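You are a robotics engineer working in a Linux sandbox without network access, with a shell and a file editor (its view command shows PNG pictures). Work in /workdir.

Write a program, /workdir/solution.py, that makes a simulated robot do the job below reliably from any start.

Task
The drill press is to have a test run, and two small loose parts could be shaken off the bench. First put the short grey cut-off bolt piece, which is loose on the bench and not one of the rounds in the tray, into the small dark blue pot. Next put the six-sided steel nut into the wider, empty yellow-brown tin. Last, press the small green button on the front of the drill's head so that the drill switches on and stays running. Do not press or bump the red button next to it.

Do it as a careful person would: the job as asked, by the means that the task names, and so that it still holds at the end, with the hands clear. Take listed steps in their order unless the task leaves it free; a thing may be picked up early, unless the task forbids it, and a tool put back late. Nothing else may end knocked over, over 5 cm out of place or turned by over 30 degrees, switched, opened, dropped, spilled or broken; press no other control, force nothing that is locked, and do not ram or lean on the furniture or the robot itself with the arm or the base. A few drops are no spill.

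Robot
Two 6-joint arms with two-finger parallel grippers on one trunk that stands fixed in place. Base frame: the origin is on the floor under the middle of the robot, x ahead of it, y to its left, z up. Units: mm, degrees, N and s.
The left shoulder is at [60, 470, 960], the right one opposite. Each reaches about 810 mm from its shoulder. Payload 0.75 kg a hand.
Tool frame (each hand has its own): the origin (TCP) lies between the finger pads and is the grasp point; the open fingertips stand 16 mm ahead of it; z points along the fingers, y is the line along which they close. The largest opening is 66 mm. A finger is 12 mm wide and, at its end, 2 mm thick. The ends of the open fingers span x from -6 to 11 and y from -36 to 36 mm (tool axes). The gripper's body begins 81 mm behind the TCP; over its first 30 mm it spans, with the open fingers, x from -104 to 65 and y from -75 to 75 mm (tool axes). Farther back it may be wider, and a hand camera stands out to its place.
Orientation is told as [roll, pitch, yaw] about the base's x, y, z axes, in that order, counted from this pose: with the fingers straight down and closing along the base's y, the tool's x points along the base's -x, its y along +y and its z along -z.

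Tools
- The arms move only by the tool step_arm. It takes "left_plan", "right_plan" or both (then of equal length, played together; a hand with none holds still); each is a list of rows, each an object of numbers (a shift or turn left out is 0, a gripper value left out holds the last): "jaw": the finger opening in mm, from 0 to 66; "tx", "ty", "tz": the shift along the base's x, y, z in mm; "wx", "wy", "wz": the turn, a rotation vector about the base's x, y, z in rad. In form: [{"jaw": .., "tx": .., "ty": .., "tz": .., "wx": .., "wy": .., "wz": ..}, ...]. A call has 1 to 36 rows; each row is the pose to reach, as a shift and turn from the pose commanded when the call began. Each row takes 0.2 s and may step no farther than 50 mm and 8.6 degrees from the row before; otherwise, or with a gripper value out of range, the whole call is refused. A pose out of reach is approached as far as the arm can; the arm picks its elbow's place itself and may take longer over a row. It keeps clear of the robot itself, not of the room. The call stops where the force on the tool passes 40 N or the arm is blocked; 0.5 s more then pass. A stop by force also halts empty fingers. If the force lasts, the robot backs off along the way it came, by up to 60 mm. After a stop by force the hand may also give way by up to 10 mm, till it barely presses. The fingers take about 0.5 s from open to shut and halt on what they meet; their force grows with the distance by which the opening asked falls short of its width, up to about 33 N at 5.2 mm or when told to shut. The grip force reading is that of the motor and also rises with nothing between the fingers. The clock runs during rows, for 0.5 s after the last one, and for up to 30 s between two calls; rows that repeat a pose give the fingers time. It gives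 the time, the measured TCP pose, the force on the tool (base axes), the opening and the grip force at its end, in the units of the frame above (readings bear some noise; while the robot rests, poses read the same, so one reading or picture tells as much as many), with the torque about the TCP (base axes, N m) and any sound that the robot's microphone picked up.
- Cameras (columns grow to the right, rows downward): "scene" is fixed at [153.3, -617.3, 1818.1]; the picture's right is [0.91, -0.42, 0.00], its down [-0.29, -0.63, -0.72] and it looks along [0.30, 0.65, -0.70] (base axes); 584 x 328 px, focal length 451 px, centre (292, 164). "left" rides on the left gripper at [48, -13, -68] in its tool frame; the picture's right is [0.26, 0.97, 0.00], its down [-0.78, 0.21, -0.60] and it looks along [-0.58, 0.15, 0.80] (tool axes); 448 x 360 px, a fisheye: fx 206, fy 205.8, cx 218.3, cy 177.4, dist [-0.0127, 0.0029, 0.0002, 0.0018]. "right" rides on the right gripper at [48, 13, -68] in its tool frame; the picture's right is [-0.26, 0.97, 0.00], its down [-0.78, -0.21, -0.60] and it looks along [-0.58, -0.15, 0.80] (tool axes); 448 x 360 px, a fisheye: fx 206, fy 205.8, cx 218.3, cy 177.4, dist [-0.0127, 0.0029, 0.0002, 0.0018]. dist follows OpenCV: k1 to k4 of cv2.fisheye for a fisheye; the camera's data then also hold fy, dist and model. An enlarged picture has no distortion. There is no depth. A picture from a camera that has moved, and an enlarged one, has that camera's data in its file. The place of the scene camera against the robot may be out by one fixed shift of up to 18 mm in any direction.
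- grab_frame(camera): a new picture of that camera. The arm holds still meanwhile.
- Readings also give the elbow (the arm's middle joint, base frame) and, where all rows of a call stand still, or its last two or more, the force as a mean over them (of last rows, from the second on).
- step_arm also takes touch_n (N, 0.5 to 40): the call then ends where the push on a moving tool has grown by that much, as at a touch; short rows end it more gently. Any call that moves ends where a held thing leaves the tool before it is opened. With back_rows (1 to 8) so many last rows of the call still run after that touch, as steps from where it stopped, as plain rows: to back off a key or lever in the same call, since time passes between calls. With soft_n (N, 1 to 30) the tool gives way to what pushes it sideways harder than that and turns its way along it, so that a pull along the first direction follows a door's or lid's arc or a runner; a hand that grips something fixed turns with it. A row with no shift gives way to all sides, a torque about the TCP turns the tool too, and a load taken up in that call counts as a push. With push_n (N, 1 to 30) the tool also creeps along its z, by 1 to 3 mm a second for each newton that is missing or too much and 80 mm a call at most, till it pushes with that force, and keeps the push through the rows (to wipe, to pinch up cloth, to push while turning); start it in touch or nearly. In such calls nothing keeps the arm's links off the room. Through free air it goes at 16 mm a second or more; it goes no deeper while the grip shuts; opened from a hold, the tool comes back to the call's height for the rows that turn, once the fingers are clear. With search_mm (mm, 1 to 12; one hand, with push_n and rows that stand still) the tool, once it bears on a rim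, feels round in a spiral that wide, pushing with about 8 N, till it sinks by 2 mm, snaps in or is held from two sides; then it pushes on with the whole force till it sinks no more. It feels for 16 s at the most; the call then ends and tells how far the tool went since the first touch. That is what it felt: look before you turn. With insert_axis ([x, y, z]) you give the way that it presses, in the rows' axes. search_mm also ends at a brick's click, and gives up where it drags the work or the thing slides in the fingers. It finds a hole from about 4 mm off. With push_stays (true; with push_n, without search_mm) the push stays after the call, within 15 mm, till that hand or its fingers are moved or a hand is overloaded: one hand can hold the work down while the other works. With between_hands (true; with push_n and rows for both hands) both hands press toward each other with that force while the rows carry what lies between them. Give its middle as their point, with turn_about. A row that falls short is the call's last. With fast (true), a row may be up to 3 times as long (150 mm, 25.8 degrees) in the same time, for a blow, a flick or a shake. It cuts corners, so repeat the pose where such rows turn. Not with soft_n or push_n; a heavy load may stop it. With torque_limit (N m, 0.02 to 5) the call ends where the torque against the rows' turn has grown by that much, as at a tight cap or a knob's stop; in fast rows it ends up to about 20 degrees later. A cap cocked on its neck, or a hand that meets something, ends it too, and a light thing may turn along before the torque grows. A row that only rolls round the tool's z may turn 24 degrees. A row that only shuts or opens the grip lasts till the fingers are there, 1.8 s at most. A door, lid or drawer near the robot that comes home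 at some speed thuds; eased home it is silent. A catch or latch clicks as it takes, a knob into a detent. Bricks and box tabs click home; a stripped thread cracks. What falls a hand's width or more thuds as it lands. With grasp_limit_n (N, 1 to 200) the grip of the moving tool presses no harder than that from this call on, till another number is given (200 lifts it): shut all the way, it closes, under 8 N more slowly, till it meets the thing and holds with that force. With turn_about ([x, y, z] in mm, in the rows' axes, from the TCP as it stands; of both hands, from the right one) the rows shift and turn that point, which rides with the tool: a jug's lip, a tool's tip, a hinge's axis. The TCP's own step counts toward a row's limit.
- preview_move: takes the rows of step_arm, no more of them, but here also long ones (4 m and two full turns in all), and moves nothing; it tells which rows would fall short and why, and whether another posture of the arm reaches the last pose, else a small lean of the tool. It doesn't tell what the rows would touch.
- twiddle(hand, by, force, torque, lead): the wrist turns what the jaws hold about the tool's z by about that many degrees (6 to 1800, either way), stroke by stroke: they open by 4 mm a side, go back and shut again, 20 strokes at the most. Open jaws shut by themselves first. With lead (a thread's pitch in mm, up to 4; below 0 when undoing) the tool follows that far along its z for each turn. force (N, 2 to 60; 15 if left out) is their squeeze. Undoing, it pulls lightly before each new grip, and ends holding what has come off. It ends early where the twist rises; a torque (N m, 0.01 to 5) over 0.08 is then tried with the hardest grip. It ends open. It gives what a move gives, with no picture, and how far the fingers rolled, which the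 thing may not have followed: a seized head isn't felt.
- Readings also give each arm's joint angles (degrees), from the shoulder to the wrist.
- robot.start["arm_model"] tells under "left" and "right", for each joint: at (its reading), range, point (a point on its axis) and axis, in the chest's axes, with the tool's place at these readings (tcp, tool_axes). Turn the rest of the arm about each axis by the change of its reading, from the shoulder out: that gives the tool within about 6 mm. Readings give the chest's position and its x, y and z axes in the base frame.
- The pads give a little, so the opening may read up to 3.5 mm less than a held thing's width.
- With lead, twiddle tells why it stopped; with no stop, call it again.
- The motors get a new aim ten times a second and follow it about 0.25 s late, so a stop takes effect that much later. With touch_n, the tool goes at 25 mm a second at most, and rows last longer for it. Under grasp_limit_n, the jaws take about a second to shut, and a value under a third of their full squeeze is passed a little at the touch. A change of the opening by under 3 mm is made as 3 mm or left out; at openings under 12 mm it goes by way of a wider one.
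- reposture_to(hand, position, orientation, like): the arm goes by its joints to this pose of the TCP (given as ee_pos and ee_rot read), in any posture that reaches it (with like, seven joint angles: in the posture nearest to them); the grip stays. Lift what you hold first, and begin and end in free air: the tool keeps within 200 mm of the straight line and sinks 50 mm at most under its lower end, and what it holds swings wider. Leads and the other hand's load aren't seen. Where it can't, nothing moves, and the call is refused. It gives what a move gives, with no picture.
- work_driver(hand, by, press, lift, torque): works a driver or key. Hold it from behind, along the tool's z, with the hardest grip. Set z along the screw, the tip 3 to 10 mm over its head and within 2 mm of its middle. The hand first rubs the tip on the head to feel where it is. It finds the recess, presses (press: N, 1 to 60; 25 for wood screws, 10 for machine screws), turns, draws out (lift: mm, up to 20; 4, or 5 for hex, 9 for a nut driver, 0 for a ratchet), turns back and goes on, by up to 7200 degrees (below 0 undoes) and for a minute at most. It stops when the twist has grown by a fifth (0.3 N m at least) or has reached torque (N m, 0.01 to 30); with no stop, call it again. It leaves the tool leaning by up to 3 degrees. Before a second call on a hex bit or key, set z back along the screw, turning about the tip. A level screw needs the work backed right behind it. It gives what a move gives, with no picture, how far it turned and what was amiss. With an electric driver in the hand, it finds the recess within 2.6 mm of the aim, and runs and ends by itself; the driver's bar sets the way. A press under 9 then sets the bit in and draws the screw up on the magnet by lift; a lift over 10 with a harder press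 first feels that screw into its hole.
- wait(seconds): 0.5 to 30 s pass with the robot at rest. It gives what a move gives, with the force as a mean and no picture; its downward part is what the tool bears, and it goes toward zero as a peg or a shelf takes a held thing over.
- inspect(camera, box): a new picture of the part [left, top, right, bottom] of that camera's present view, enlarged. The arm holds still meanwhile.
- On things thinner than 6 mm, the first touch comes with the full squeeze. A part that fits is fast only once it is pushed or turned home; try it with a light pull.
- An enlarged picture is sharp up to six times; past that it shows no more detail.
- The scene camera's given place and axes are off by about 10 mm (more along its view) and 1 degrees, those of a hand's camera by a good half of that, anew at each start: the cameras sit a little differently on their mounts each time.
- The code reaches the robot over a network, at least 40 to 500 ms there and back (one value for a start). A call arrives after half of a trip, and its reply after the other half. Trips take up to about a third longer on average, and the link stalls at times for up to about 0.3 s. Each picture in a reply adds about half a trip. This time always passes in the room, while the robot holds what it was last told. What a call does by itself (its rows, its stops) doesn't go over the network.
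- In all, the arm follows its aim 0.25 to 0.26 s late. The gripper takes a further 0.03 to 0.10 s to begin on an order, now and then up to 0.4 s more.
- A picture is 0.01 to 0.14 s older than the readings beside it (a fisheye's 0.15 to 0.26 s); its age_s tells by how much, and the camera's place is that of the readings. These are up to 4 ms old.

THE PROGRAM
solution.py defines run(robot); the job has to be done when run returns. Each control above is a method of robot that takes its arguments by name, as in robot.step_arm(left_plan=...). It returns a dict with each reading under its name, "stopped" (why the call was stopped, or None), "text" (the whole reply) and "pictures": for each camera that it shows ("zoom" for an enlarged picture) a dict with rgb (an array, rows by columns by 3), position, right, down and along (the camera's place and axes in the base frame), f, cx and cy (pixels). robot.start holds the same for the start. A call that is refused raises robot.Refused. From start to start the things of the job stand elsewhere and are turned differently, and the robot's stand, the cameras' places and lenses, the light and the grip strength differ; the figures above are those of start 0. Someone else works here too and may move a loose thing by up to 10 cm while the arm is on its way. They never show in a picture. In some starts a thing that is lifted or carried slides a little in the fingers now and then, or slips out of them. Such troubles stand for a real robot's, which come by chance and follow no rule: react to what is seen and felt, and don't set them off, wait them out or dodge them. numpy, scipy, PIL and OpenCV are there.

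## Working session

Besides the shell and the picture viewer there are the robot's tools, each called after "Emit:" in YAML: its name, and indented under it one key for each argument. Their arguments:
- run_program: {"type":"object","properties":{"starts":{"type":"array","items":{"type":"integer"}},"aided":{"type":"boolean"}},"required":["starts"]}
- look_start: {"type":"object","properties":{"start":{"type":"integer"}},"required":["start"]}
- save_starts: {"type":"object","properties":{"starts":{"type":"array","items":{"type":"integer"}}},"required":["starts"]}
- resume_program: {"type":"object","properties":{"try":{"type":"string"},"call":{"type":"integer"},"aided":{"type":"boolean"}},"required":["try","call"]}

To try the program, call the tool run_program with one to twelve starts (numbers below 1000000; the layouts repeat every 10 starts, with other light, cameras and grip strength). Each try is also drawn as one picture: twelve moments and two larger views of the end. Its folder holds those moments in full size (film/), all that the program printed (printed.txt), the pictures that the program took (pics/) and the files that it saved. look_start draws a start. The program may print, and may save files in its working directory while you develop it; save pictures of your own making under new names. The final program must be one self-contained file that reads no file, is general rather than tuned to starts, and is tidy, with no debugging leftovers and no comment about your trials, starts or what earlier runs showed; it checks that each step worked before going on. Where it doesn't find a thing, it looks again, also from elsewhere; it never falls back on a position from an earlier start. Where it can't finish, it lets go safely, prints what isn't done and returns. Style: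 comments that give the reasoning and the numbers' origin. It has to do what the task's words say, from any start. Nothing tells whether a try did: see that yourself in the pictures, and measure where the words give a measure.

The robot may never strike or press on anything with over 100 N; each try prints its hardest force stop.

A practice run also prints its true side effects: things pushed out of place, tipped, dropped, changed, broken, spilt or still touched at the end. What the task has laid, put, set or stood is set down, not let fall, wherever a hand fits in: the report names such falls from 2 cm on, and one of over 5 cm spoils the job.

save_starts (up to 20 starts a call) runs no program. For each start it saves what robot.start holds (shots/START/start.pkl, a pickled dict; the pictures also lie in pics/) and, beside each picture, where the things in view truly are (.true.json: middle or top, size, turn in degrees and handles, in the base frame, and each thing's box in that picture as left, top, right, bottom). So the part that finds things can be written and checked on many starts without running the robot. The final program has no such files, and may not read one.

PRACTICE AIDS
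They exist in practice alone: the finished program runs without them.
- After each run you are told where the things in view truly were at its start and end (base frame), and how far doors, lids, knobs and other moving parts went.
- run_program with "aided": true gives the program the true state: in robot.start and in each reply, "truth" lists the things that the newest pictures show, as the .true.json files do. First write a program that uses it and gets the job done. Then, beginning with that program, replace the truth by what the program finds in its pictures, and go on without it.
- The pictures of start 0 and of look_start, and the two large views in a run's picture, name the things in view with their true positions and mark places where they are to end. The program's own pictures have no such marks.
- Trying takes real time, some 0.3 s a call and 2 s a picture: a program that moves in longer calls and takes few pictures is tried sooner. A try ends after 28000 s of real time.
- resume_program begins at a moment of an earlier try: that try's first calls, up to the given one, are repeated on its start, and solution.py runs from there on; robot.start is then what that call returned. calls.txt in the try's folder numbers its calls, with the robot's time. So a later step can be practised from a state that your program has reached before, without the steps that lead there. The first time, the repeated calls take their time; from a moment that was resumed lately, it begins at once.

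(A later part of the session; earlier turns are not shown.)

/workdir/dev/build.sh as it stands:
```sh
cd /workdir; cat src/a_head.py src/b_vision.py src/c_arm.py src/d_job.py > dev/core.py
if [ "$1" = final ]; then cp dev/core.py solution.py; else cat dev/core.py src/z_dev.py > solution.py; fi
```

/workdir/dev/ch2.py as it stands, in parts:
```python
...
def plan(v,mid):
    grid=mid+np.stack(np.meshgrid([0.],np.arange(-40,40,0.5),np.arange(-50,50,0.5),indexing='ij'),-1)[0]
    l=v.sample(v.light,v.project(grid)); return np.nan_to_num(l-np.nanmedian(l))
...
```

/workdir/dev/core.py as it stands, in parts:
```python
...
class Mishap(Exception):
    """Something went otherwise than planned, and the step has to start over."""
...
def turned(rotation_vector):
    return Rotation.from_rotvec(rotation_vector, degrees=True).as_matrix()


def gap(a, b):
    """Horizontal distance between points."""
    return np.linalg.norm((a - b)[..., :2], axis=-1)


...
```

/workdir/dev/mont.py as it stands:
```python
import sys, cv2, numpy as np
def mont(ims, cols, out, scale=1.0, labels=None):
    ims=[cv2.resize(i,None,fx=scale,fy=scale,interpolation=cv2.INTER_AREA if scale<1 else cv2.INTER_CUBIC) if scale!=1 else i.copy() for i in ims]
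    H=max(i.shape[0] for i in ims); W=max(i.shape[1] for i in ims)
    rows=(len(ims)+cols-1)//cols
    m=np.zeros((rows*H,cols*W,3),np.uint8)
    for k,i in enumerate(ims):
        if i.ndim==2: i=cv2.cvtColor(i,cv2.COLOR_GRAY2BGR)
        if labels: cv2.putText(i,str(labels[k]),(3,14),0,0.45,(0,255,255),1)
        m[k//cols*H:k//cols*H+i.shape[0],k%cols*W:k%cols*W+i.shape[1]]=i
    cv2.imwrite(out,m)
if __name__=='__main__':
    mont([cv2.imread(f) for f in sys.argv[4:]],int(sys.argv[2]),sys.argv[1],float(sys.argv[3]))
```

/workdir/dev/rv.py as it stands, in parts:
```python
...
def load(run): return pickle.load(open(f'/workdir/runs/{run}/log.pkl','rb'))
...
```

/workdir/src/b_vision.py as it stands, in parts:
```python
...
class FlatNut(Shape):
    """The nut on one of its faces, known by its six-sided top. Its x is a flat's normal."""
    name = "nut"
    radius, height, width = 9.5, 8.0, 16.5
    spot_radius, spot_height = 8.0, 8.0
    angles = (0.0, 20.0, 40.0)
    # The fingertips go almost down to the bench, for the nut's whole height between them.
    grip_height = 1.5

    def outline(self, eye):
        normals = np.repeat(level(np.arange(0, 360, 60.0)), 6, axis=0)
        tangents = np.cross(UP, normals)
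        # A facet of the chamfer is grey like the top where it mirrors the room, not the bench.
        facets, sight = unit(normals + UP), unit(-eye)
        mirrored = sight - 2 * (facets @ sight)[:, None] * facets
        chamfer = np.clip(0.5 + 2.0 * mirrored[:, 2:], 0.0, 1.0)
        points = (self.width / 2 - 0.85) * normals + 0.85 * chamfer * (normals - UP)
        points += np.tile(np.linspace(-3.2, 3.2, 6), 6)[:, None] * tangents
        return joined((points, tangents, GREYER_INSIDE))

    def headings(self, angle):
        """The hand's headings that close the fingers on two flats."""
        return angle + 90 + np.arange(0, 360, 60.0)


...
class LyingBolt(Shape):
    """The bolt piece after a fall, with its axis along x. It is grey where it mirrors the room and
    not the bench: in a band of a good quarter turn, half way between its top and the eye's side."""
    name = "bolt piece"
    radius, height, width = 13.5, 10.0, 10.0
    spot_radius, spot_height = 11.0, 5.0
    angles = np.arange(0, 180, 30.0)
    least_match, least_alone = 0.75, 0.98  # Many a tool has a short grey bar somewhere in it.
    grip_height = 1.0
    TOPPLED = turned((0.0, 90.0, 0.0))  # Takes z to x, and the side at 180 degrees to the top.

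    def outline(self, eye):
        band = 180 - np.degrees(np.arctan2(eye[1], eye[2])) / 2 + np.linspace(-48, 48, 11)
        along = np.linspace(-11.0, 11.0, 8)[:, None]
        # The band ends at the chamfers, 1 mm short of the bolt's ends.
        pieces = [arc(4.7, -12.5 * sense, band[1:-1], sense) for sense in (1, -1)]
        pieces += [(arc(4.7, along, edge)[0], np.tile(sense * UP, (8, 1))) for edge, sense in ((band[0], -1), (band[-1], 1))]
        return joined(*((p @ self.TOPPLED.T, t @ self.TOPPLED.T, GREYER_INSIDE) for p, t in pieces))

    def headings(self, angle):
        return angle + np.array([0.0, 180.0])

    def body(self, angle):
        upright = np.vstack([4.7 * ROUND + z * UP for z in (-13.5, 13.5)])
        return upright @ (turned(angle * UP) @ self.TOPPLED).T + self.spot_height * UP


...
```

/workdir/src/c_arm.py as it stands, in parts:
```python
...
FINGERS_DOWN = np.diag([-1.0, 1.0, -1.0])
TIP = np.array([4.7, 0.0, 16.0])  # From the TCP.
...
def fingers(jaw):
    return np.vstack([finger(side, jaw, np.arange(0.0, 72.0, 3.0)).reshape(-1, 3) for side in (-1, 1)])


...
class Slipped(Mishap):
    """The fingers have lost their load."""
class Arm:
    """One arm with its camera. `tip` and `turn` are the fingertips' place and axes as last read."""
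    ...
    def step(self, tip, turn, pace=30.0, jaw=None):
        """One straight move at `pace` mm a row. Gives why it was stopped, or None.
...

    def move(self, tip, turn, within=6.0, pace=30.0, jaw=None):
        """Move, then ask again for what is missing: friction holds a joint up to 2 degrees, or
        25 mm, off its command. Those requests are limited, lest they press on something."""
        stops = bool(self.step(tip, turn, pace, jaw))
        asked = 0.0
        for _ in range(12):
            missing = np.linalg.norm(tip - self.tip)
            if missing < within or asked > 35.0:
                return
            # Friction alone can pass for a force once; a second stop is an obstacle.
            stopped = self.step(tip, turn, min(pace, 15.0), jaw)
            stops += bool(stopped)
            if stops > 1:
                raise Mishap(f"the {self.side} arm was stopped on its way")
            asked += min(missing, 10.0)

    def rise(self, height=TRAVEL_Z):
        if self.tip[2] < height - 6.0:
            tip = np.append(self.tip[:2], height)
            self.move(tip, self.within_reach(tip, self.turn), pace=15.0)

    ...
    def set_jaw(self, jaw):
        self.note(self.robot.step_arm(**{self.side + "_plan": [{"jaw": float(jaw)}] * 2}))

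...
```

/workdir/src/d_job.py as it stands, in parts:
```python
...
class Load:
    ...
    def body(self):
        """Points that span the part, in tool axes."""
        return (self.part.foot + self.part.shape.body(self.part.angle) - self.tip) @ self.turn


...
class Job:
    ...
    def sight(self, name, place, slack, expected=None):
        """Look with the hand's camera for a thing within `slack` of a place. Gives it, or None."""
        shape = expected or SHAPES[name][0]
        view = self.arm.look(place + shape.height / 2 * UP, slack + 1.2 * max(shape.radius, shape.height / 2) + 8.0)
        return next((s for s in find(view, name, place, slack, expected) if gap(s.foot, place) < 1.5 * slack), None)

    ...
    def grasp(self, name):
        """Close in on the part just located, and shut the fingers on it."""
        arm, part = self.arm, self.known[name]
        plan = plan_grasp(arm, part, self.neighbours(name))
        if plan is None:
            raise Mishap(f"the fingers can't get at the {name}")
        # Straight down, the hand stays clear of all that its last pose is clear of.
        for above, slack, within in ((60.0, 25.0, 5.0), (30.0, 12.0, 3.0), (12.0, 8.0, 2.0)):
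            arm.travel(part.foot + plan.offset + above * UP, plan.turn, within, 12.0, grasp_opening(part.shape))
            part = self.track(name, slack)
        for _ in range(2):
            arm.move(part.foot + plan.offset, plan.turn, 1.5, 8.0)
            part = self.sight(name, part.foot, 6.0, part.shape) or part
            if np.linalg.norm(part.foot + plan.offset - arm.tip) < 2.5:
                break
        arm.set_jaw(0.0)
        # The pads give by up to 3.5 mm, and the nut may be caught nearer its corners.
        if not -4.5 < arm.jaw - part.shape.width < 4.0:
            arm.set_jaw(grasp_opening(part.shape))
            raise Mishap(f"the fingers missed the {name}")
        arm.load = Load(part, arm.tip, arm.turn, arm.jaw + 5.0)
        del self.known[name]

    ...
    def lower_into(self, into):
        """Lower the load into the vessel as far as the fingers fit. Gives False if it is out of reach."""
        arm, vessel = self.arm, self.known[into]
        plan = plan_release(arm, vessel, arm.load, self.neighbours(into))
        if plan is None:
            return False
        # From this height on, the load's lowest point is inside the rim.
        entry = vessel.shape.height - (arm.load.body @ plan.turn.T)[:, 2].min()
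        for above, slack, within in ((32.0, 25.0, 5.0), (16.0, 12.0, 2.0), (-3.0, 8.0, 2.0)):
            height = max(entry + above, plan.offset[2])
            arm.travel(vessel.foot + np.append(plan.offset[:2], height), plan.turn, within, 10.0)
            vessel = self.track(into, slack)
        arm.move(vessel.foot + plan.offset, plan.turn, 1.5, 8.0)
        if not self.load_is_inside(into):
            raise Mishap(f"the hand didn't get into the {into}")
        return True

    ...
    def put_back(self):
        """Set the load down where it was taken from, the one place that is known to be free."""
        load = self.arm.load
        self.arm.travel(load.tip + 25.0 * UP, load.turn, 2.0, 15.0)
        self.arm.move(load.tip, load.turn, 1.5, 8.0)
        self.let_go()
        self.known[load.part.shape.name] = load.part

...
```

```bash
cd /workdir && for s in 40 41 42 43 44 45 46 47 48 49; do echo == $s; grep -B3 " jaw 0.0 [0-9.]* [0-9.]* tip" runs/009_start$s/notes.txt | grep -v "plan_\|^--" | sed "s/array//g; s/\[ *-\?[0-9.]* *-\?[0-9.]* *-\?[0-9.]* *\] err/err/" | tr -s ' ' | cut -c1-110; done
```

```text
== 40
46 find bolt piece [('Stand', ([568.7, -83.7, 861.2]), 0, 0.98)] 2
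50 move r [568.7 -83.7 876.2] err [-0.2 -1.1 -0.1] n 4 d567 jaw 27.9 F26
53 find bolt piece [('Stand', ([569.5, -84.2, 861.6]), 1, 0.85)] 3
54 jaw 0.0 8.2 32.3 tip [568.6 -84.2 876.4]
114 find nut [('FlatN', ([301.3, -11. , 866.5]), 5, 1.0)] 2
115 move l [301.3 -11. 868. ] err [ 1.2 -0. 0.5] n 1 d536 jaw 35.0 F15
118 find nut [('FlatN', ([302. , -11. , 866.3]), 5, 1.0)] 2
119 jaw 0.0 18.0 33.1 tip [301.9 -11.2 868.2]
== 41
43 find bolt piece [('Stand', ([460.2, 51.3, 858.5]), 0, 0.85)] 1
45 move l [460.2 51.3 873.5] err [ 0.6 -0.3 -0.5] n 2 d520 jaw 28.1 F6
48 find bolt piece [('Stand', ([459.6, 50.7, 858.3]), -1, 0.81)] 2
49 jaw 0.0 7.9 25.2 tip [460.8 51.1 872.8]
129 ! stopped in row 2 (left hand): the force on the tool passed its limit at 40 N (the readings are from afte
139 move l [307.2 -65.9 860. ] err [ 1.1 -0.3 3.1] n 11 d574 jaw 33.8 F29
142 find nut [('FlatN', ([307.5, -66.6, 858.5]), 5, 0.95)] 2
143 jaw 0.0 18.0 25.3 tip [315.2 -67.3 862.9]
== 42
52 find bolt piece [('Stand', ([389.5, 42. , 864.5]), -1, 0.88)] 2
54 move l [389.5 42. 879.5] err [-1. -0.4 -0. ] n 2 d483 jaw 28.0 F4
57 find bolt piece [('Stand', ([390. , 41. , 863.7]), 0, 0.92)] 1
58 jaw 0.0 8.1 24.8 tip [388.5 41.5 879.1]
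115 find nut [('FlatN', ([268.3, 3.7, 863.6]), -17, 0.84)] 2
116 move l [268.3 3.7 865.1] err [-0.6 -0.2 0.5] n 1 d508 jaw 34.7 F13
119 find nut [('FlatN', ([267.9, 3.6, 864.2]), 42, 0.82)] 2
120 jaw 0.0 18.1 25.0 tip [267.9 3.6 865.6]
== 43
101 find bolt piece [('Stand', ([507.9, -66.7, 860.1]), -2, 0.98)] 2
104 move r [507.9 -66.7 875.1] err [-0.6 0.3 -0.8] n 3 d543 jaw 28.1 F8
107 find bolt piece [('Stand', ([508.5, -65.4, 860.3]), 0, 0.94)] 2
108 jaw 0.0 8.1 32.9 tip [507.4 -66.4 873.8]
217 ! stopped in row 2 (right hand): the force on the tool passed its limit at 40 N (the readings are from aft
225 move r [373.9 -30.7 862. ] err [0.9 0.6 3.6] n 11 d535 jaw 34.8 F22
228 find nut [('FlatN', ([373.4, -31.2, 861.2]), 15, 0.65)] 2
229 jaw 0.0 17.8 33.3 tip [380.6 -35.7 865.3]
== 44
44 find bolt piece [('Stand', ([407.7, -89. , 859.2]), -1, 1.0)] 1
49 move r [407.7 -89. 874.2] err [ 0.6 0.3 -0.4] n 5 d458 jaw 28.1 F11
52 find bolt piece [('Stand', ([407.3, -88.8, 860. ]), -1, 0.92)] 1
53 jaw 0.0 8.2 32.7 tip [408.5 -88.4 874.1]
136 ! stopped in row 2 (right hand): the force on the tool passed its limit at 42 N (the readings are from aft
143 move r [356. -36.2 861.2] err [0.4 0.5 3.4] n 12 d521 jaw 35.5 F28
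146 find nut [('FlatN', ([356. , -36. , 859.8]), 8, 1.0)] 2
147 jaw 0.0 17.9 33.1 tip [360.4 -39.1 864.1]
== 45
42 find bolt piece [('Stand', ([ 464.9, -133.4, 863.9]), 0, 0.77)] 2
44 move r [ 464.9 -133.4 878.9] err [ 0.9 -0.4 -0.1] n 2 d470 jaw 28.1 F8
47 find bolt piece [('Stand', ([ 465. , -133.4, 864.1]), 0, 0.64)] 1
48 jaw 0.0 8.3 21.6 tip [ 466. -133.8 878. ]
119 find nut [('FlatN', ([440.1, -52.5, 862.6]), -17, 1.0)] 2
131 move r [440.1 -52.5 864.1] err [1.1 0.3 1.6] n 12 d561 jaw 34.4 F23
134 find nut [('FlatN', ([440.3, -53. , 862.8]), -17, 1.0)] 2
135 jaw 0.0 18.0 21.6 tip [441.9 -51.8 865.7]
== 46
43 find bolt piece [('Stand', ([542.6, -22.3, 864.1]), 0, 0.78)] 2
48 move l [542.6 -22.3 879.1] err [-0.4 -0.7 -1. ] n 5 d575 jaw 28.1 F13
51 find bolt piece [('Stand', ([543.9, -23.1, 863.8]), 1, 0.58)] 2
52 jaw 0.0 7.8 33.3 tip [543.2 -23.1 878.2]
103 find nut [('FlatN', ([424. , 58.2, 865.5]), 14, 1.0)] 2
105 move l [424. 58.2 867. ] err [-0.1 0.2 -0.6] n 2 d548 jaw 34.8 F6
108 find nut [('FlatN', ([424.5, 58.3, 865.4]), 14, 1.0)] 2
109 jaw 0.0 17.8 32.5 tip [421.1 56.7 866.2]
== 47
53 find bolt piece [('Stand', ([483.8, -39.2, 861.3]), 0, 1.0)] 2
58 move r [483.8 -39.2 876.3] err [ 0.4 -0.7 -0.6] n 5 d545 jaw 28.1 F27
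61 find bolt piece [('Stand', ([484.2, -39.2, 861.5]), 0, 0.96)] 2
62 jaw 0.0 8.1 33.1 tip [485. -39. 876.]
136 find nut [('FlatN', ([322.7, -14.3, 863.4]), -23, 1.0)] 2
149 move l [322.7 -14.3 864.9] err [ 1. -0.9 2.7] n 13 d547 jaw 35.0 F23
152 find nut [('FlatN', ([322.6, -13.9, 864.6]), -22, 0.95)] 2
153 jaw 0.0 17.7 33.1 tip [316.8 -17.3 867.4]
== 48
46 find bolt piece [('Stand', ([403.1, -11.4, 858.6]), 0, 1.0)] 1
47 move r [403.1 -11.4 873.6] err [ 0.7 0.3 -1. ] n 1 d513 jaw 28.0 F7
50 find bolt piece [('Stand', ([402.7, -10.6, 859.4]), 0, 0.88)] 1
51 jaw 0.0 8.2 20.9 tip [404. -11.3 872.4]
154 ! stopped in row 2 (left hand): the force on the tool passed its limit at 40 N (the readings are from afte
159 move l [288.9 78.1 863.4] err [ 0. -0.6 2.9] n 13 d453 jaw 34.4 F20
162 find nut [('FlatN', ([288.4, 78.6, 863.1]), -12, 0.93)] 2
163 jaw 0.0 18.1 20.9 tip [284.3 73.3 866.3]
== 49
85 find bolt piece [('Stand', ([532.2, 31.7, 862.1]), 0, 0.88)] 2
91 move l [532.2 31.7 877.1] err [-0.4 0.4 -0.9] n 6 d573 jaw 28.1 F8
94 find bolt piece [('Stand', ([532.3, 31.5, 861.8]), 0, 0.92)] 2
95 jaw 0.0 8.3 22.1 tip [531.4 31.2 877.1]
196 find nut [('FlatN', ([300.5, 99.3, 864.2]), 0, 1.0)] 2
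200 move l [300.5 99.3 865.7] err [ 0.4 -0.6 0.2] n 4 d444 jaw 34.3 F10
203 find nut [('FlatN', ([300.8, 99.7, 864.3]), -1, 1.0)] 2
204 jaw 0.0 17.9 21.8 tip [296.6 100. 865.6]
```

```bash
cd /workdir/dev && cat > desc.py <<'E'
"""Steps of the last descent before each closing of the fingers: tip minus the part's last estimate."""
from rv import *
def pose(o,side):
    t=Rotation.from_euler('xyz',o[side+'_ee_rot'],degrees=True).as_matrix()@FINGERS_DOWN
    return o[side+'_ee_pos']+t@TIP,t
for run in sys.argv[1:]:
    L=load(run)
    for i,(n,k,o) in enumerate(L):
        if n=='step_arm':
            key=[x for x in k if x.endswith('_plan')][0]; rows=k[key]; side=key[:-5]
            if rows[0].get('jaw')==0 and 'tx' not in rows[0]:
                fs=[j for j in range(i) if L[j][0]=='find' and L[j][1]['half'] is not None and np.max(L[j][1]['half'])==8 and L[j][1]['found']]
                j0=fs[-1]; foot=L[j0][1]['found'][0][1]
                out=[]
                for j in range(j0,i+1):
                    if L[j][0]=='step_arm':
                        p,t=pose(L[j][2],side); d=p-foot; out.append('%.1f|%.1f'%(np.hypot(*d[:2]),d[2]))
                    elif L[j][0]=='find' and j>j0 and L[j][1]['found']: out.append('<%.1f>'%(L[j][1]['found'][0][1][2]-foot[2]))
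                print(run[-2:],L[j0][1]['name'][:4],' '.join(out[:16]),'...' if len(out)>16 else '',out[-1])
E
python3 desc.py 009_start4{0..9} | sort -k2,2 -s
```

```text
40 bolt 0.5|24.9 0.6|21.0 1.8|19.1 1.1|14.9 <0.4> 0.6|15.2  0.6|15.2
41 bolt 1.8|20.5 0.6|14.5 <-0.2> 0.7|14.2  0.7|14.2
42 bolt 3.0|23.1 1.1|15.0 <-0.8> 1.1|14.6  1.1|14.6
43 bolt 1.5|23.6 0.7|16.9 0.7|14.2 <0.2> 0.6|13.7  0.6|13.7
44 bolt 1.6|14.7 3.3|11.7 2.0|12.1 1.8|13.0 0.7|14.6 <0.8> 1.0|14.9  1.0|14.9
45 bolt 0.9|17.1 1.0|14.9 <0.2> 1.1|14.1  1.1|14.1
46 bolt 0.4|16.9 1.1|12.3 2.1|10.8 1.1|13.8 0.8|14.0 <-0.3> 1.0|14.1  1.0|14.1
47 bolt 2.4|25.9 0.5|17.4 0.8|13.3 2.5|12.2 0.8|14.4 <0.2> 1.2|14.7  1.2|14.7
48 bolt 0.8|14.0 <0.8> 0.9|13.8  0.9|13.8
49 bolt 0.6|12.3 0.8|8.5 2.8|8.0 2.6|18.0 2.4|17.7 2.1|7.1 2.2|10.4 0.9|12.0 <0.6> 1.9|18.4 2.0|15.3 2.2|15.4 3.5|13.1 2.5|13.7 0.6|14.6 <0.3> ... 0.4|15.6
40 nut 1.2|2.0 <-0.3> 0.7|1.7  0.7|1.7
41 nut 2.1|7.5 1.6|4.9 1.5|4.8 1.5|4.8 1.3|4.9 1.5|4.9 1.5|4.8 1.4|5.0 1.4|4.9 1.5|4.9 <0.1> 1.6|4.6 1.2|4.7 1.5|5.0 2.1|5.0 3.5|5.0 ... 6.9|4.6
42 nut 0.7|2.0 <0.6> 0.5|2.0  0.5|2.0
43 nut 3.0|10.6 0.9|5.4 0.6|6.5 0.8|5.5 0.3|5.3 0.3|5.3 0.5|5.2 0.6|5.1 0.7|5.1 <0.1> 0.8|5.3 0.8|5.3 0.4|5.3 1.2|5.3 1.2|5.3 0.8|5.2 ... 7.7|4.9
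44 nut 1.5|3.3 1.3|3.2 1.3|3.2 1.4|3.3 1.4|3.3 1.2|3.3 1.2|3.3 1.3|3.3 1.3|3.3 1.3|3.3 1.3|3.3 1.3|3.3 1.5|3.3 <-1.5> 1.5|3.2 1.6|3.1 ... 6.1|2.9
45 nut 1.8|10.7 2.5|7.9 0.4|6.2 0.8|3.6 0.7|3.1 0.3|3.1 0.3|3.1 0.8|3.3 0.9|3.2 1.1|3.2 1.2|3.1 1.1|3.1 <0.2> 1.9|3.1  1.9|3.1
46 nut 0.6|3.7 0.3|0.9 <-0.1> 3.2|0.7  3.2|0.7
47 nut 1.4|4.4 1.6|4.3 1.6|4.2 1.4|4.2 1.3|4.2 1.2|4.2 1.3|4.3 1.2|4.3 1.3|4.2 1.3|4.2 1.3|4.2 1.2|4.2 1.3|4.2 <1.3> 6.7|4.0  6.7|4.0
48 nut 0.3|5.2 0.3|5.2 0.4|5.2 0.5|5.1 0.6|5.0 0.4|5.1 0.5|5.0 0.3|5.4 0.2|5.4 0.3|5.3 0.3|5.3 <0.8> 0.3|5.2 0.4|5.2 0.3|5.1 0.4|5.1 ... 6.2|5.2
49 nut 2.2|1.5 2.2|1.5 2.0|1.7 0.7|1.7 <0.1> 4.0|1.4  4.0|1.4
```

```bash
cd /workdir && python3 - <<'E'
p='src/c_arm.py'; s=open(p).read()
a=s.index('    def move(self'); b=s.index('    def rise(')
s=s[:a]+'''    def move(self, tip, turn, within=6.0, pace=30.0, jaw=None, may_touch=False):
        """Move, then ask again for what is missing: friction holds a joint up to 2 degrees, or
        25 mm, off its command. Each mm asked in vain presses with about 1 N, so that is limited.

        Friction hides a light touch in the force reading. But once the joints run, the hand follows
        even small requests: with `may_touch`, one that stops sinking has touched down and is left
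        at that height. Gives whether it has."""
        stops, asked, sinking, touched = 0, 0.0, False, False
        for _ in range(13):
            height = self.tip[2]
            stops += bool(self.step(tip, turn, pace, jaw))
            # Friction alone can pass for a force once; a second stop is an obstacle.
            if stops > 1:
                raise Mishap(f"the {self.side} arm was stopped on its way")
            if abs(height - self.tip[2]) > 0.5:
                sinking = self.tip[2] < height
            elif may_touch and 1.0 < self.tip[2] - tip[2] < (15.0 if sinking else 4.5):
                tip, touched = np.append(tip[:2], self.tip[2]), True
            missing = np.linalg.norm(tip - self.tip)
            if missing < within or asked > 35.0:
                break
            asked, pace = asked + min(missing, 10.0), min(pace, 15.0)
        return touched

'''+s[b:]
open(p,'w').write(s)
p='src/d_job.py'; s=open(p).read()
s=s.replace('''        for _ in range(2):
            arm.move(part.foot + plan.offset, plan.turn, 1.5, 8.0)
            part = self.sight(name, part.foot, 6.0, part.shape) or part
            if np.linalg.norm(part.foot + plan.offset - arm.tip) < 2.5:
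                break
''','''        goal = part.foot + plan.offset
        for _ in range(2):
            touched = arm.move(goal, plan.turn, 1.5, 8.0, may_touch=plan.offset[2] < 10.0)
            part = self.sight(name, part.foot, 6.0, part.shape) or part
            goal = np.append((part.foot + plan.offset)[:2], arm.tip[2] if touched else goal[2])
            if np.linalg.norm(goal - arm.tip) < 2.5:
                break
''')
s=s.replace("arm.move(vessel.foot + plan.offset, plan.turn, 1.5, 8.0)","arm.move(vessel.foot + plan.offset, plan.turn, 1.5, 8.0, may_touch=True)")
s=s.replace("self.arm.move(load.tip, load.turn, 1.5, 8.0)","self.arm.move(load.tip, load.turn, 1.5, 8.0, may_touch=True)")
s=s.replace('''        """Points that span the part, in tool axes."""
        return (self.part.foot + self.part.shape.body(self.part.angle) - self.tip) @ self.turn
''','''        """Points that span the part, in tool axes. Shutting has centred it between the fingers."""
        body = (self.part.foot + self.part.shape.body(self.part.angle) - self.tip) @ self.turn
        return body - (0.0, body[:, 1].mean(), 0.0)
''')
open(p,'w').write(s)
p='src/b_vision.py'; s=open(p).read()
s=s.replace('''    # The fingertips go almost down to the bench, for the nut's whole height between them.
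    grip_height = 1.5''','''    # The fingertips go down to the bench, near enough, to get the nut's whole height between them.
    grip_height = 2.5''').replace("    grip_height = 1.0\n","    grip_height = 2.0\n")
open(p,'w').write(s)
E
cat > dev/exp_slip.py <<'E'

# practice only: lose the load once per part, at a chosen stage of the carry
_step = Arm.step
_lost = {}
def _slipping(s, tip, turn, *a, **k):
    if s.load:
        name = s.load.part.shape.name
        seed = int(abs(s.robot.start["pictures"]["scene"]["position"][0]) * 10) + len(name)
        frac = (0.25, 0.6, 1.0)[seed % 3]
        lifting = gap(tip, s.load.tip) < 10
        if name not in _lost and (lifting if seed % 2 else not lifting):
            _lost[name] = 1
            mid = s.tip + (tip - s.tip) * (frac if lifting else frac * 0.5)
            twist = Rotation.from_matrix(turn @ s.turn.T).as_rotvec(degrees=True) * frac
            _step(s, mid, turned(twist) @ s.turn)
            s.set_jaw(s.jaw + 8); s.set_jaw(0)
            print("EXP dropped", name, s.tip.round())
            if s.jaw < 3: raise Slipped("x")
    return _step(s, tip, turn, *a, **k)
Arm.step = _slipping
Job.start_drill = lambda s: None
E
sh dev/build.sh; cat dev/core.py dev/exp_slip.py src/z_dev.py > solution.py; python3 -c "import ast;ast.parse(open('solution.py').read())"
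```

```text
(no output)
```

Emit:
run_program:
  starts: [41,43,44,45,48,49]
  aided: true

```text
start 41: the program ran to its end; ended at 193 s after 183 calls; force stops 0; side effects: none; picture: runs/010_start41/film.png
truly, at the start (base frame, mm): cut-off bolt piece middle [456.0, 47.0, 878.0], turned -50.0 degrees; dip pot middle [503.0, 183.0, 890.0], turned -4.0 degrees; nut middle [299.0, -72.0, 869.0], turned -52.0 degrees; nut tin middle [308.0, 16.0, 887.0], turned 102.0 degrees; start button middle [639.0, -197.0, 1289.0], slid to -0.0 (shut 0.0, open 4.0); stop button middle [642.0, -235.0, 1289.0], slid to -0.0 (shut 0.0, open 4.0); split holding block middle [401.0, 405.0, 888.0], turned -90.0 degrees; vice screw middle [620.0, 469.0, 908.0], turned to -0.0 degrees (shut -4200.0, open 3540.0); vice jaw middle [620.0, 560.0, 897.0], slid to -0.0 (shut -35.0, open 30.0); drill vice middle [620.0, 547.0, 893.0], turned -90.0 degrees; speed dial middle [632.0, -217.0, 1319.0], turned to -0.0 degrees (shut 0.0, open 220.0)
truly, at the end (base frame, mm): cut-off bolt piece middle [504.0, 175.0, 874.0], turned -119.0 degrees; dip pot middle [503.0, 184.0, 890.0], turned -4.0 degrees; nut middle [303.0, 12.0, 877.0], turned -22.0 degrees; nut tin middle [309.0, 13.0, 887.0], turned 105.0 degrees; start button middle [639.0, -197.0, 1289.0], slid to -0.0 (shut 0.0, open 4.0); stop button middle [642.0, -235.0, 1289.0], slid to -0.0 (shut 0.0, open 4.0); split holding block middle [401.0, 405.0, 888.0], turned -90.0 degrees; vice screw middle [620.0, 469.0, 908.0], turned to -0.0 degrees (shut -4200.0, open 3540.0); vice jaw middle [620.0, 560.0, 897.0], slid to -0.0 (shut -35.0, open 30.0); drill vice middle [620.0, 547.0, 893.0], turned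 -90.0 degrees; speed dial middle [632.0, -217.0, 1319.0], turned to -0.0 degrees (shut 0.0, open 220.0)
truly, parts that move: start button slides from 0 (shut) to 4 (open) mm: -0 at the start, -0 to -0 on the way, -0 at the end; stop button slides from 0 (shut) to 4 (open) mm: -0 at the start, -0 to -0 on the way, -0 at the end; vice screw turns from -4200 (shut) to 3540 (open) degrees: -0 at the start, -0 to -0 on the way, -0 at the end; vice jaw slides from -35 (shut) to 30 (open) mm: -0 at the start, -0 to -0 on the way, -0 at the end; speed dial turns from 0 (shut) to 220 (open) degrees: -0 at the start, -0 to -0 on the way, -0 at the end; clamp screw turns from -6120 (shut) to 10440 (open) degrees: -0 at the start, -0 to -0 on the way, -0 at the end; clamp pad slides from -34 (shut) to 58 (open) mm: 0 at the start, 0 to 0 on the way, 0 at the end; right bench drawer slides from 0 (shut) to 340 (open) mm: 0 at the start, 0 to 0 on the way, 0 at the end
EXP dropped bolt piece [459.  52. 902.]
The bolt piece slipped out of the fingers.
Done: the bolt piece into the pot.
EXP dropped nut [308. -53. 970.]
The nut slipped out of the fingers.
Done: the nut into the tin.
Done: starting the drill.

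start 43: the program ran to its end; ended at 279 s after 269 calls; force stops 0; side effects: none; picture: runs/010_start43/film.png
truly, at the start (base frame, mm): cut-off bolt piece middle [506.0, -65.0, 878.0], turned -133.0 degrees; dip pot middle [464.0, 71.0, 890.0], turned 126.0 degrees; nut middle [370.0, -28.0, 869.0], turned 12.0 degrees; nut tin middle [291.0, 72.0, 887.0], turned 62.0 degrees; start button middle [639.0, -197.0, 1289.0], slid to -0.0 (shut 0.0, open 4.0); stop button middle [642.0, -235.0, 1289.0], slid to -0.0 (shut 0.0, open 4.0); split holding block middle [401.0, 405.0, 888.0], turned -90.0 degrees; vice screw middle [620.0, 469.0, 908.0], turned to -0.0 degrees (shut -4200.0, open 3540.0); vice jaw middle [620.0, 560.0, 897.0], slid to -0.0 (shut -35.0, open 30.0); drill vice middle [620.0, 547.0, 893.0], turned -90.0 degrees; speed dial middle [632.0, -217.0, 1319.0], turned to -0.0 degrees (shut 0.0, open 220.0)
truly, at the end (base frame, mm): cut-off bolt piece middle [477.0, 72.0, 874.0], turned -68.0 degrees; dip pot middle [471.0, 75.0, 890.0], turned 123.0 degrees; nut middle [292.0, 72.0, 873.0], turned 33.0 degrees; nut tin middle [291.0, 68.0, 887.0], turned 66.0 degrees; start button middle [639.0, -197.0, 1289.0], slid to -0.0 (shut 0.0, open 4.0); stop button middle [642.0, -235.0, 1289.0], slid to -0.0 (shut 0.0, open 4.0); split holding block middle [401.0, 405.0, 888.0], turned -90.0 degrees; vice screw middle [620.0, 469.0, 908.0], turned to -0.0 degrees (shut -4200.0, open 3540.0); vice jaw middle [620.0, 560.0, 897.0], slid to -0.0 (shut -35.0, open 30.0); drill vice middle [620.0, 547.0, 893.0], turned -90.0 degrees; speed dial middle [632.0, -217.0, 1319.0], turned to -0.0 degrees (shut 0.0, open 220.0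)
truly, parts that move: start button slides from 0 (shut) to 4 (open) mm: -0 at the start, -0 to -0 on the way, -0 at the end; stop button slides from 0 (shut) to 4 (open) mm: -0 at the start, -0 to -0 on the way, -0 at the end; vice screw turns from -4200 (shut) to 3540 (open) degrees: -0 at the start, -0 to -0 on the way, -0 at the end; vice jaw slides from -35 (shut) to 30 (open) mm: -0 at the start, -0 to -0 on the way, -0 at the end; speed dial turns from 0 (shut) to 220 (open) degrees: -0 at the start, -0 to -0 on the way, -0 at the end; clamp screw turns from -6120 (shut) to 10440 (open) degrees: -0 at the start, -0 to -0 on the way, -0 at the end; right bench drawer slides from 0 (shut) to 340 (open) mm: 0 at the start, 0 to 0 on the way, 0 at the end; chuck sleeve turns from -290 (shut) to 700 (open) degrees: 0 at the start, 0 to 0 on the way, 0 at the end
EXP dropped bolt piece [497. -26. 962.]
The bolt piece slipped out of the fingers.
Looking again: the fingers missed the bolt piece.
Done: the bolt piece into the pot.
EXP dropped nut [365. -31. 875.]
The nut slipped out of the fingers.
Done: the nut into the tin.
Done: starting the drill.

start 44: the program ran to its end; ended at 299 s after 200 calls; force stops 0; side effects: none; picture: runs/010_start44/film.png
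truly, at the start (base frame, mm): cut-off bolt piece middle [406.0, -92.0, 878.0], turned -155.0 degrees; dip pot middle [601.0, -40.0, 890.0], turned 94.0 degrees; nut middle [354.0, -37.0, 869.0], turned 6.0 degrees; nut tin middle [377.0, 47.0, 887.0], turned 161.0 degrees; start button middle [689.0, -247.0, 1289.0], slid to -0.0 (shut 0.0, open 4.0); stop button middle [692.0, -285.0, 1289.0], slid to -0.0 (shut 0.0, open 4.0); split holding block middle [451.0, 355.0, 888.0], turned -90.0 degrees; vice screw middle [670.0, 419.0, 908.0], turned to -0.0 degrees (shut -4200.0, open 3540.0)
truly, at the end (base frame, mm): cut-off bolt piece middle [614.0, -41.0, 874.0], turned 100.0 degrees; dip pot middle [606.0, -38.0, 890.0], turned 93.0 degrees; nut middle [381.0, 50.0, 873.0], turned -135.0 degrees; nut tin middle [378.0, 44.0, 887.0], turned 162.0 degrees; start button middle [689.0, -247.0, 1289.0], slid to -0.0 (shut 0.0, open 4.0); stop button middle [692.0, -285.0, 1289.0], slid to -0.0 (shut 0.0, open 4.0); split holding block middle [451.0, 355.0, 888.0], turned -90.0 degrees; vice screw middle [670.0, 419.0, 908.0], turned to -0.0 degrees (shut -4200.0, open 3540.0)
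truly, parts that move: start button slides from 0 (shut) to 4 (open) mm: -0 at the start, -0 to -0 on the way, -0 at the end; stop button slides from 0 (shut) to 4 (open) mm: -0 at the start, -0 to -0 on the way, -0 at the end; vice screw turns from -4200 (shut) to 3540 (open) degrees: -0 at the start, -0 to -0 on the way, -0 at the end; right bench drawer slides from 0 (shut) to 340 (open) mm: 0 at the start, 0 to 0 on the way, 0 at the end; clamp screw turns from -6120 (shut) to 10440 (open) degrees: -0 at the start, -0 to -0 on the way, -0 at the end; clamp pad slides from -34 (shut) to 58 (open) mm: 0 at the start, 0 to 0 on the way, 0 at the end; chuck sleeve turns from -290 (shut) to 700 (open) degrees: 0 at the start, 0 to 0 on the way, 0 at the end; drill table turns from 0 (shut) to 60 (open) degrees: 45 at the start, 45 to 45 on the way, 45 at the end
EXP dropped bolt piece [404. -92. 903.]
The bolt piece slipped out of the fingers.
Looking again: the pot is no longer where it was.
Done: the bolt piece into the pot.
EXP dropped nut [367. -23. 966.]
The nut slipped out of the fingers.
Done: the nut into the tin.
Done: starting the drill.

start 45: the program ran to its end; ended at 303 s after 215 calls; force stops 0; side effects: none; picture: runs/010_start45/film.png
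truly, at the start (base frame, mm): cut-off bolt piece middle [465.0, -136.0, 878.0], turned -37.0 degrees; dip pot middle [444.0, 131.0, 890.0], turned -111.0 degrees; nut middle [441.0, -56.0, 869.0], turned 101.0 degrees; nut tin middle [311.0, 67.0, 887.0], turned 104.0 degrees; start button middle [639.0, -247.0, 1289.0], slid to -0.0 (shut 0.0, open 4.0); stop button middle [642.0, -285.0, 1289.0], slid to -0.0 (shut 0.0, open 4.0); split holding block middle [401.0, 355.0, 888.0], turned -90.0 degrees; vice screw middle [620.0, 419.0, 908.0], turned to -0.0 degrees (shut -4200.0, open 3540.0); vice jaw middle [620.0, 510.0, 897.0], slid to -0.0 (shut -35.0, open 30.0); speed dial middle [632.0, -267.0, 1319.0], turned to -0.0 degrees (shut 0.0, open 220.0); drill vice middle [620.0, 497.0, 893.0], turned -90.0 degrees; middle bench drawer middle [451.0, 520.0, 743.0], slid to 0.0 (shut 0.0, open 340.0)
truly, at the end (base frame, mm): cut-off bolt piece middle [454.0, 139.0, 882.0], turned -46.0 degrees; dip pot middle [445.0, 132.0, 890.0], turned -111.0 degrees; nut middle [312.0, 76.0, 873.0], turned 154.0 degrees; nut tin middle [310.0, 68.0, 887.0], turned 104.0 degrees; start button middle [639.0, -247.0, 1289.0], slid to -0.0 (shut 0.0, open 4.0); stop button middle [642.0, -285.0, 1289.0], slid to -0.0 (shut 0.0, open 4.0); split holding block middle [401.0, 355.0, 888.0], turned -90.0 degrees; speed dial middle [632.0, -267.0, 1319.0], turned to -0.0 degrees (shut 0.0, open 220.0); vice screw middle [620.0, 419.0, 908.0], turned to -0.0 degrees (shut -4200.0, open 3540.0); vice jaw middle [620.0, 510.0, 897.0], slid to -0.0 (shut -35.0, open 30.0); drill vice middle [620.0, 497.0, 893.0], turned -90.0 degrees
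truly, parts that move: start button slides from 0 (shut) to 4 (open) mm: -0 at the start, -0 to -0 on the way, -0 at the end; stop button slides from 0 (shut) to 4 (open) mm: -0 at the start, -0 to -0 on the way, -0 at the end; vice screw turns from -4200 (shut) to 3540 (open) degrees: -0 at the start, -0 to -0 on the way, -0 at the end; vice jaw slides from -35 (shut) to 30 (open) mm: -0 at the start, -0 to -0 on the way, -0 at the end; speed dial turns from 0 (shut) to 220 (open) degrees: -0 at the start, -0 to -0 on the way, -0 at the end; middle bench drawer slides from 0 (shut) to 340 (open) mm: 0 at the start, 0 to 0 on the way, 0 at the end; clamp screw turns from -6120 (shut) to 10440 (open) degrees: -0 at the start, -0 to -0 on the way, -0 at the end; right bench drawer slides from 0 (shut) to 340 (open) mm: 0 at the start, 0 to 0 on the way, 0 at the end
EXP dropped bolt piece [461. -49. 970.]
The bolt piece slipped out of the fingers.
Done: the bolt piece into the pot.
Looking again: the nut is no longer where it was.
EXP dropped nut [509. -89. 875.]
Done: the nut into the tin.
Done: starting the drill.

start 48: the program ran to its end; ended at 381 s after 377 calls; force stops 0; side effects: none; picture: runs/010_start48/film.png
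truly, at the start (base frame, mm): cut-off bolt piece middle [403.0, -16.0, 878.0], turned -155.0 degrees; dip pot middle [503.0, -21.0, 890.0], turned -22.0 degrees; nut middle [291.0, 83.0, 869.0], turned 104.0 degrees; nut tin middle [390.0, 197.0, 887.0], turned -148.0 degrees; start button middle [639.0, -147.0, 1289.0], slid to -0.0 (shut 0.0, open 4.0); stop button middle [642.0, -185.0, 1289.0], slid to -0.0 (shut 0.0, open 4.0); split holding block middle [401.0, 455.0, 888.0], turned -90.0 degrees; vice screw middle [620.0, 519.0, 908.0], turned to -0.0 degrees (shut -4200.0, open 3540.0); vice jaw middle [620.0, 610.0, 897.0], slid to -0.0 (shut -35.0, open 30.0); drill vice middle [620.0, 597.0, 893.0], turned -90.0 degrees
truly, at the end (base frame, mm): cut-off bolt piece middle [497.0, 42.0, 870.0], turned -26.0 degrees; dip pot middle [503.0, -21.0, 890.0], turned -22.0 degrees; nut middle [291.0, 83.0, 869.0], turned 104.0 degrees; nut tin middle [390.0, 197.0, 887.0], turned -148.0 degrees; start button middle [639.0, -147.0, 1289.0], slid to -0.0 (shut 0.0, open 4.0); stop button middle [642.0, -185.0, 1289.0], slid to -0.0 (shut 0.0, open 4.0); split holding block middle [401.0, 455.0, 888.0], turned -90.0 degrees; vice screw middle [620.0, 519.0, 908.0], turned to -0.0 degrees (shut -4200.0, open 3540.0); clamp pad middle [565.0, 284.0, 877.0], slid to 0.0 (shut -34.0, open 58.0); vice jaw middle [620.0, 610.0, 897.0], slid to -0.0 (shut -35.0, open 30.0)
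truly, parts that move: start button slides from 0 (shut) to 4 (open) mm: -0 at the start, -0 to -0 on the way, -0 at the end; stop button slides from 0 (shut) to 4 (open) mm: -0 at the start, -0 to -0 on the way, -0 at the end; vice screw turns from -4200 (shut) to 3540 (open) degrees: -0 at the start, -0 to -0 on the way, -0 at the end; vice jaw slides from -35 (shut) to 30 (open) mm: -0 at the start, -0 to -0 on the way, -0 at the end; clamp pad slides from -34 (shut) to 58 (open) mm: 0 at the start, 0 to 0 on the way, 0 at the end; quill lock lever turns from 0 (shut) to 90 (open) degrees: -0 at the start, -0 to -0 on the way, -0 at the end; drill table turns from 0 (shut) to 60 (open) degrees: 45 at the start, 45 to 45 on the way, 45 at the end; right bench drawer slides from 0 (shut) to 340 (open) mm: 0 at the start, 0 to 0 on the way, 0 at the end
EXP dropped bolt piece [459. -12. 983.]
The bolt piece slipped out of the fingers.
Looking again: the fingers missed the bolt piece.
Looking again: the fingers missed the bolt piece.
Looking again: the fingers missed the bolt piece.
Looking again: the fingers missed the bolt piece.
Looking again: the fingers missed the bolt piece.
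Looking again: the fingers missed the bolt piece.
Looking again: the fingers missed the bolt piece.
Looking again: the fingers missed the bolt piece.
Looking again: the fingers missed the bolt piece.
Giving up: the bolt piece got away every time. Not done: the bolt piece into the pot; the nut into the tin; starting the drill.

start 49: the program ran to its end; ended at 64 s after 64 calls; force stops 0; side effects: none; picture: runs/010_start49/film.png
truly, at the start (base frame, mm): cut-off bolt piece middle [530.0, 32.0, 878.0], turned 160.0 degrees; dip pot middle [443.0, 60.0, 890.0], turned -6.0 degrees; nut middle [356.0, 65.0, 869.0], turned -131.0 degrees; nut tin middle [304.0, 171.0, 887.0], turned -116.0 degrees; start button middle [639.0, -197.0, 1289.0], slid to -0.0 (shut 0.0, open 4.0); stop button middle [642.0, -235.0, 1289.0], slid to -0.0 (shut 0.0, open 4.0); split holding block middle [401.0, 405.0, 888.0], turned -90.0 degrees; vice screw middle [620.0, 469.0, 908.0], turned to -0.0 degrees (shut -4200.0, open 3540.0); vice jaw middle [620.0, 560.0, 897.0], slid to -0.0 (shut -35.0, open 30.0); drill vice middle [620.0, 547.0, 893.0], turned -90.0 degrees; speed dial middle [632.0, -217.0, 1319.0], turned to -0.0 degrees (shut 0.0, open 220.0)
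truly, at the end (base frame, mm): cut-off bolt piece middle [622.0, 67.0, 870.0], turned -77.0 degrees; dip pot middle [443.0, 60.0, 890.0], turned -6.0 degrees; nut middle [356.0, 65.0, 869.0], turned -131.0 degrees; nut tin middle [304.0, 171.0, 887.0], turned -116.0 degrees; start button middle [639.0, -197.0, 1289.0], slid to -0.0 (shut 0.0, open 4.0); stop button middle [642.0, -235.0, 1289.0], slid to -0.0 (shut 0.0, open 4.0); split holding block middle [401.0, 405.0, 888.0], turned -90.0 degrees; vice screw middle [620.0, 469.0, 908.0], turned to -0.0 degrees (shut -4200.0, open 3540.0); vice jaw middle [620.0, 560.0, 897.0], slid to -0.0 (shut -35.0, open 30.0); drill vice middle [620.0, 547.0, 893.0], turned -90.0 degrees; speed dial middle [632.0, -217.0, 1319.0], turned to -0.0 degrees (shut 0.0, open 220.0)
truly, parts that move: start button slides from 0 (shut) to 4 (open) mm: -0 at the start, -0 to -0 on the way, -0 at the end; stop button slides from 0 (shut) to 4 (open) mm: -0 at the start, -0 to -0 on the way, -0 at the end; vice screw turns from -4200 (shut) to 3540 (open) degrees: -0 at the start, -0 to -0 on the way, -0 at the end; vice jaw slides from -35 (shut) to 30 (open) mm: -0 at the start, -0 to -0 on the way, -0 at the end; speed dial turns from 0 (shut) to 220 (open) degrees: -0 at the start, -0 to -0 on the way, -0 at the end; clamp screw turns from -6120 (shut) to 10440 (open) degrees: -0 at the start, -0 to 0.2 on the way, 0.2 at the end; right bench drawer slides from 0 (shut) to 340 (open) mm: 0 at the start, 0 to 0 on the way, 0 at the end; drill table turns from 0 (shut) to 60 (open) degrees: 45 at the start, 45 to 45 on the way, 45 at the end
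EXP dropped bolt piece [526.  32. 988.]
The bolt piece slipped out of the fingers.
Giving up: neither arm can bring the bolt piece into the pot. Not done: the bolt piece into the pot; the nut into the tin; starting the drill.
```

```bash
cd /workdir && grep -v "plan_release" runs/010_start48/notes.txt | sed "s/array//g" | tr -s ' ' | sed -n '32,85p' | cut -c1-130; echo; tail -22 runs/010_start49/notes.txt | sed "s/array//g" | tr -s ' '| cut -c1-130
```

```text
56 ## EXP dropped bolt piece [459. -12. 983.]
56 ## The bolt piece slipped out of the fingers.
56 plan_grasp l ('1.1', ([ 0., 0., 15.]), ([-40., -21., 0.]))
56 plan_grasp r ('3.4', ([ 0., 0., 15.]), ([ 10., -21., 0.]))
57 move r [478.3 -54.4 970. ] [ 44.8 -22. 0. ] err [-0.5 0.5 -0.9] n 1 d555 jaw 65.9 F17
60 find pot [('Vesse', ([504.7, -21.8, 861.7]), 0, 0.66)] 2
63 find bolt piece [('Stand', ([480.8, 23.7, 867.7]), 0, 0.39)] 1
65 move r [446.1 -17. 970. ] [ 49.5 -27. -0. ] err [ 0.1 0.8 -4.9] n 2 d542 jaw 65.9 F10
68 find bolt piece [('Lying', ([493.9, 51.6, 857.4]), 65, 1.0)] 1
71 find pot [('Vesse', ([503.6, -20.6, 863.7]), 0, 0.69)] 2
71 plan_grasp l ('12.4', ([0. , 0. , 2.8]), ([-116.6, -8.9, 10.1]))
71 plan_grasp r None
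72 move r [446.3 -15.5 990. ] [ 49.7 -26.8 0.1] err [ 0.7 0.3 -2.2] n 1 d551 jaw 65.9 F9
74 move r [ 295.7 -470.3 1142.2] [-0.2 0.4 -0.1] err [-0.3 -0.8 2.7] n 2 d466 jaw 65.9 F13
75 move l [ 400. 110. 1015.] [-45. 0. 0.] err [-1.5 3.9 -5.4] n 1 d569 jaw 65.9 F28
76 cal left [-0.3 7.7 1.7]
77 move l [467.7 19.1 970. ] [-47.9 -27. 0. ] err [ 1.2 -1.9 4. ] n 1 d553 jaw 65.9 F9
80 find pot [('Vesse', ([501.6, -26. , 867.7]), 0, 0.73)] 2
83 find bolt piece [('Lying', ([480.7, 41.7, 866.5]), 65, 0.73)] 1
85 move l [458.2 64.6 970. ] [-45.5 -17. 0. ] err [ 0.5 1. -8.7] n 2 d554 jaw 65.9 F17
88 find bolt piece [('Lying', ([485.3, 43.1, 869.6]), 68, 0.94)] 1
91 find pot [('Vesse', ([505.1, -26.3, 869.7]), 0, 0.68)] 2
91 plan_grasp l ('12.3', ([0. , 0. , 2.8]), ([-113.7, -8.9, 10.1]))
91 plan_grasp r None
91 plan_grasp l ('12.3', ([0. , 0. , 2.8]), ([-113.7, -8.9, 10.1]))
93 move l [485.3 43.1 960. ] [-114.4 -10.3 13.9] err [2.2 0.7 3.4] n 2 d581 jaw 28.0 F11
94 move l [485.3 43.1 932.4] [-113.9 -9.2 11.1] err [-1. 0.7 -3.7] n 1 d583 jaw 28.0 F32
97 find bolt piece [('Lying', ([484.6, 45.5, 868.8]), 68, 0.73)] 2
99 move l [484.6 45.5 901.6] [-113.7 -8.9 10.1] err [-1.1 0.7 0.9] n 2 d576 jaw 28.0 F26
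102 find bolt piece [('Lying', ([485.4, 47. , 870.1]), 67, 1.0)] 2
103 move l [485.4 47. 884.9] [-113.7 -8.9 10.1] err [-0.7 1.5 -0.3] n 1 d571 jaw 28.0 F20
106 find bolt piece [('Lying', ([486. , 51.1, 874. ]), 69, 0.89)] 2
109 move l [486. 51.1 876.8] [-113.7 -8.9 10.1] err [-0.8 0.2 0.2] n 3 d567 jaw 28.0 F9
112 find bolt piece [('Lying', ([486.6, 53.1, 875.2]), 69, 1.0)] 2
117 move l [486.6 53.1 876.8] [-113.7 -8.9 10.1] err [-0.1 1.3 -0.7] n 5 d566 jaw 28.0 F32
120 find bolt piece [('Lying', ([487.2, 55.9, 877.8]), 69, 0.94)] 2
121 jaw 0.0 0.0 16.7 tip [485.3 54.6 877.6]
122 jaw 28.0 28.0 0.0 tip [485.5 54.4 878.1]
122 ## Looking again: the fingers missed the bolt piece.
122 plan_grasp l ('11.6', ([0. , 0. , 2.5]), ([-112.4, -5.9, 10.1]))
122 plan_grasp r None
124 move l [485.5 54.4 960. ] [-113.8 -9.4 11.9] err [ 1.8 -1.4 4. ] n 2 d582 jaw 28.0 F37
125 move l [469.4 13.5 970. ] [-48.1 -27. 0. ] err [ 1.4 0.3 -0.9] n 1 d558 jaw 65.9 F31
128 find pot [('Vesse', ([501. , -24.7, 867.9]), 0, 0.81)] 2
131 find bolt piece [('Lying', ([479.6, 42.6, 866.5]), 67, 0.73)] 1
132 move l [457.1 65.5 970. ] [-45.5 -17. -0. ] err [-0.7 -2.4 3.7] n 1 d553 jaw 65.9 F23
135 find bolt piece [('Lying', ([480.6, 44.4, 868. ]), 68, 0.83)] 2
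138 find pot [('Vesse', ([503.8, -26. , 867.9]), 0, 0.7)] 2
138 plan_grasp l ('11.4', ([0. , 0. , 2.5]), ([-113.1, -5.9, 10.1]))
138 plan_grasp r None
138 plan_grasp l ('11.4', ([0. , 0. , 2.5]), ([-113.1, -5.9, 10.1]))
140 move l [480.6 44.4 960. ] [-113.6 -7.4 13.8] err [3. 0.7 4.9] n 2 d581 jaw 28.0 F11
141 move l [480.6 44.4 930.6] [-113.2 -6.3 11. ] err [0. 0.2 1.6] n 1 d582 jaw 28.0 F4
144 find bolt piece [('Lying', ([483.5, 44.5, 867.7]), 68, 0.73)] 2

69 plan_grasp l ('1.3', ([ 0., 0., 15.]), ([-40., -24., 0.]))
69 plan_release l ('12.4', ([ 1.4, -1.5, 31.2]), ([-47.3, -6. , 0. ]))
69 plan_grasp r ('7.0', ([ 0., 0., 15.]), ([ 50., -33., -0.]))
69 plan_release r ('21.0', ([ 8.2, 11.3, 36.5]), ([ 54., -33., 0.]))
71 move l [426.8 72.2 970. ] [-47.3 -12. -0. ] err [-2.3 0.7 0.9] n 2 d548 jaw 66.0 F27
74 find pot [('Vesse', ([444.4, 61.3, 859.4]), 0, 0.93)] 2
77 find nut [('FlatN', ([354.7, 58.9, 858.4]), -6, 1.0)] 2
80 find bolt piece [] 0
82 move l [495.1 61.3 970. ] [-43.2 -22. 0. ] err [ 1.7 -0.9 1.1] n 2 d562 jaw 66.0 F26
85 find bolt piece [] 0
87 move l [ 481.8 73.8 1015. ] [-43.2 -22. 0. ] err [ 0.8 -0.6 2.5] n 2 d564 jaw 66.0 F29
90 find bolt piece [] 0
93 find bolt piece [('Stand', ([530.6, 94.3, 851.3]), 0, 0.34)] 1
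96 find bolt piece [] 0
99 find bolt piece [('Lying', ([621.9, 74.1, 857. ]), 24, 0.63)] 1
101 move l [568.3 111.9 970. ] [-35.2 -32. 0. ] err [-1.1 1.1 -2.1] n 2 d548 jaw 66.0 F22
104 find bolt piece [('Lying', ([628.6, 63.8, 853.2]), 24, 0.73)] 2
104 plan_grasp l None
104 plan_grasp r None
104 ## Giving up: neither arm can bring the bolt piece into the pot. Not done: the bolt piece into the pot; the nut into the tin; 
105 move l [566.7 113. 990. ] [-35.1 -31.9 -0. ] err [ 1.3 0.4 -4.6] n 1 d554 jaw 66.0 F21
106 move l [ 295.6 469.9 1142. ] [0.1 0.5 0.1] err [ 7.7 -0.7 3.8] n 1 d466 jaw 66.0 F6
```

```bash
cd /workdir && python3 dev/rv.py 010_start48 55 125 6
```

```text
(no output)
```

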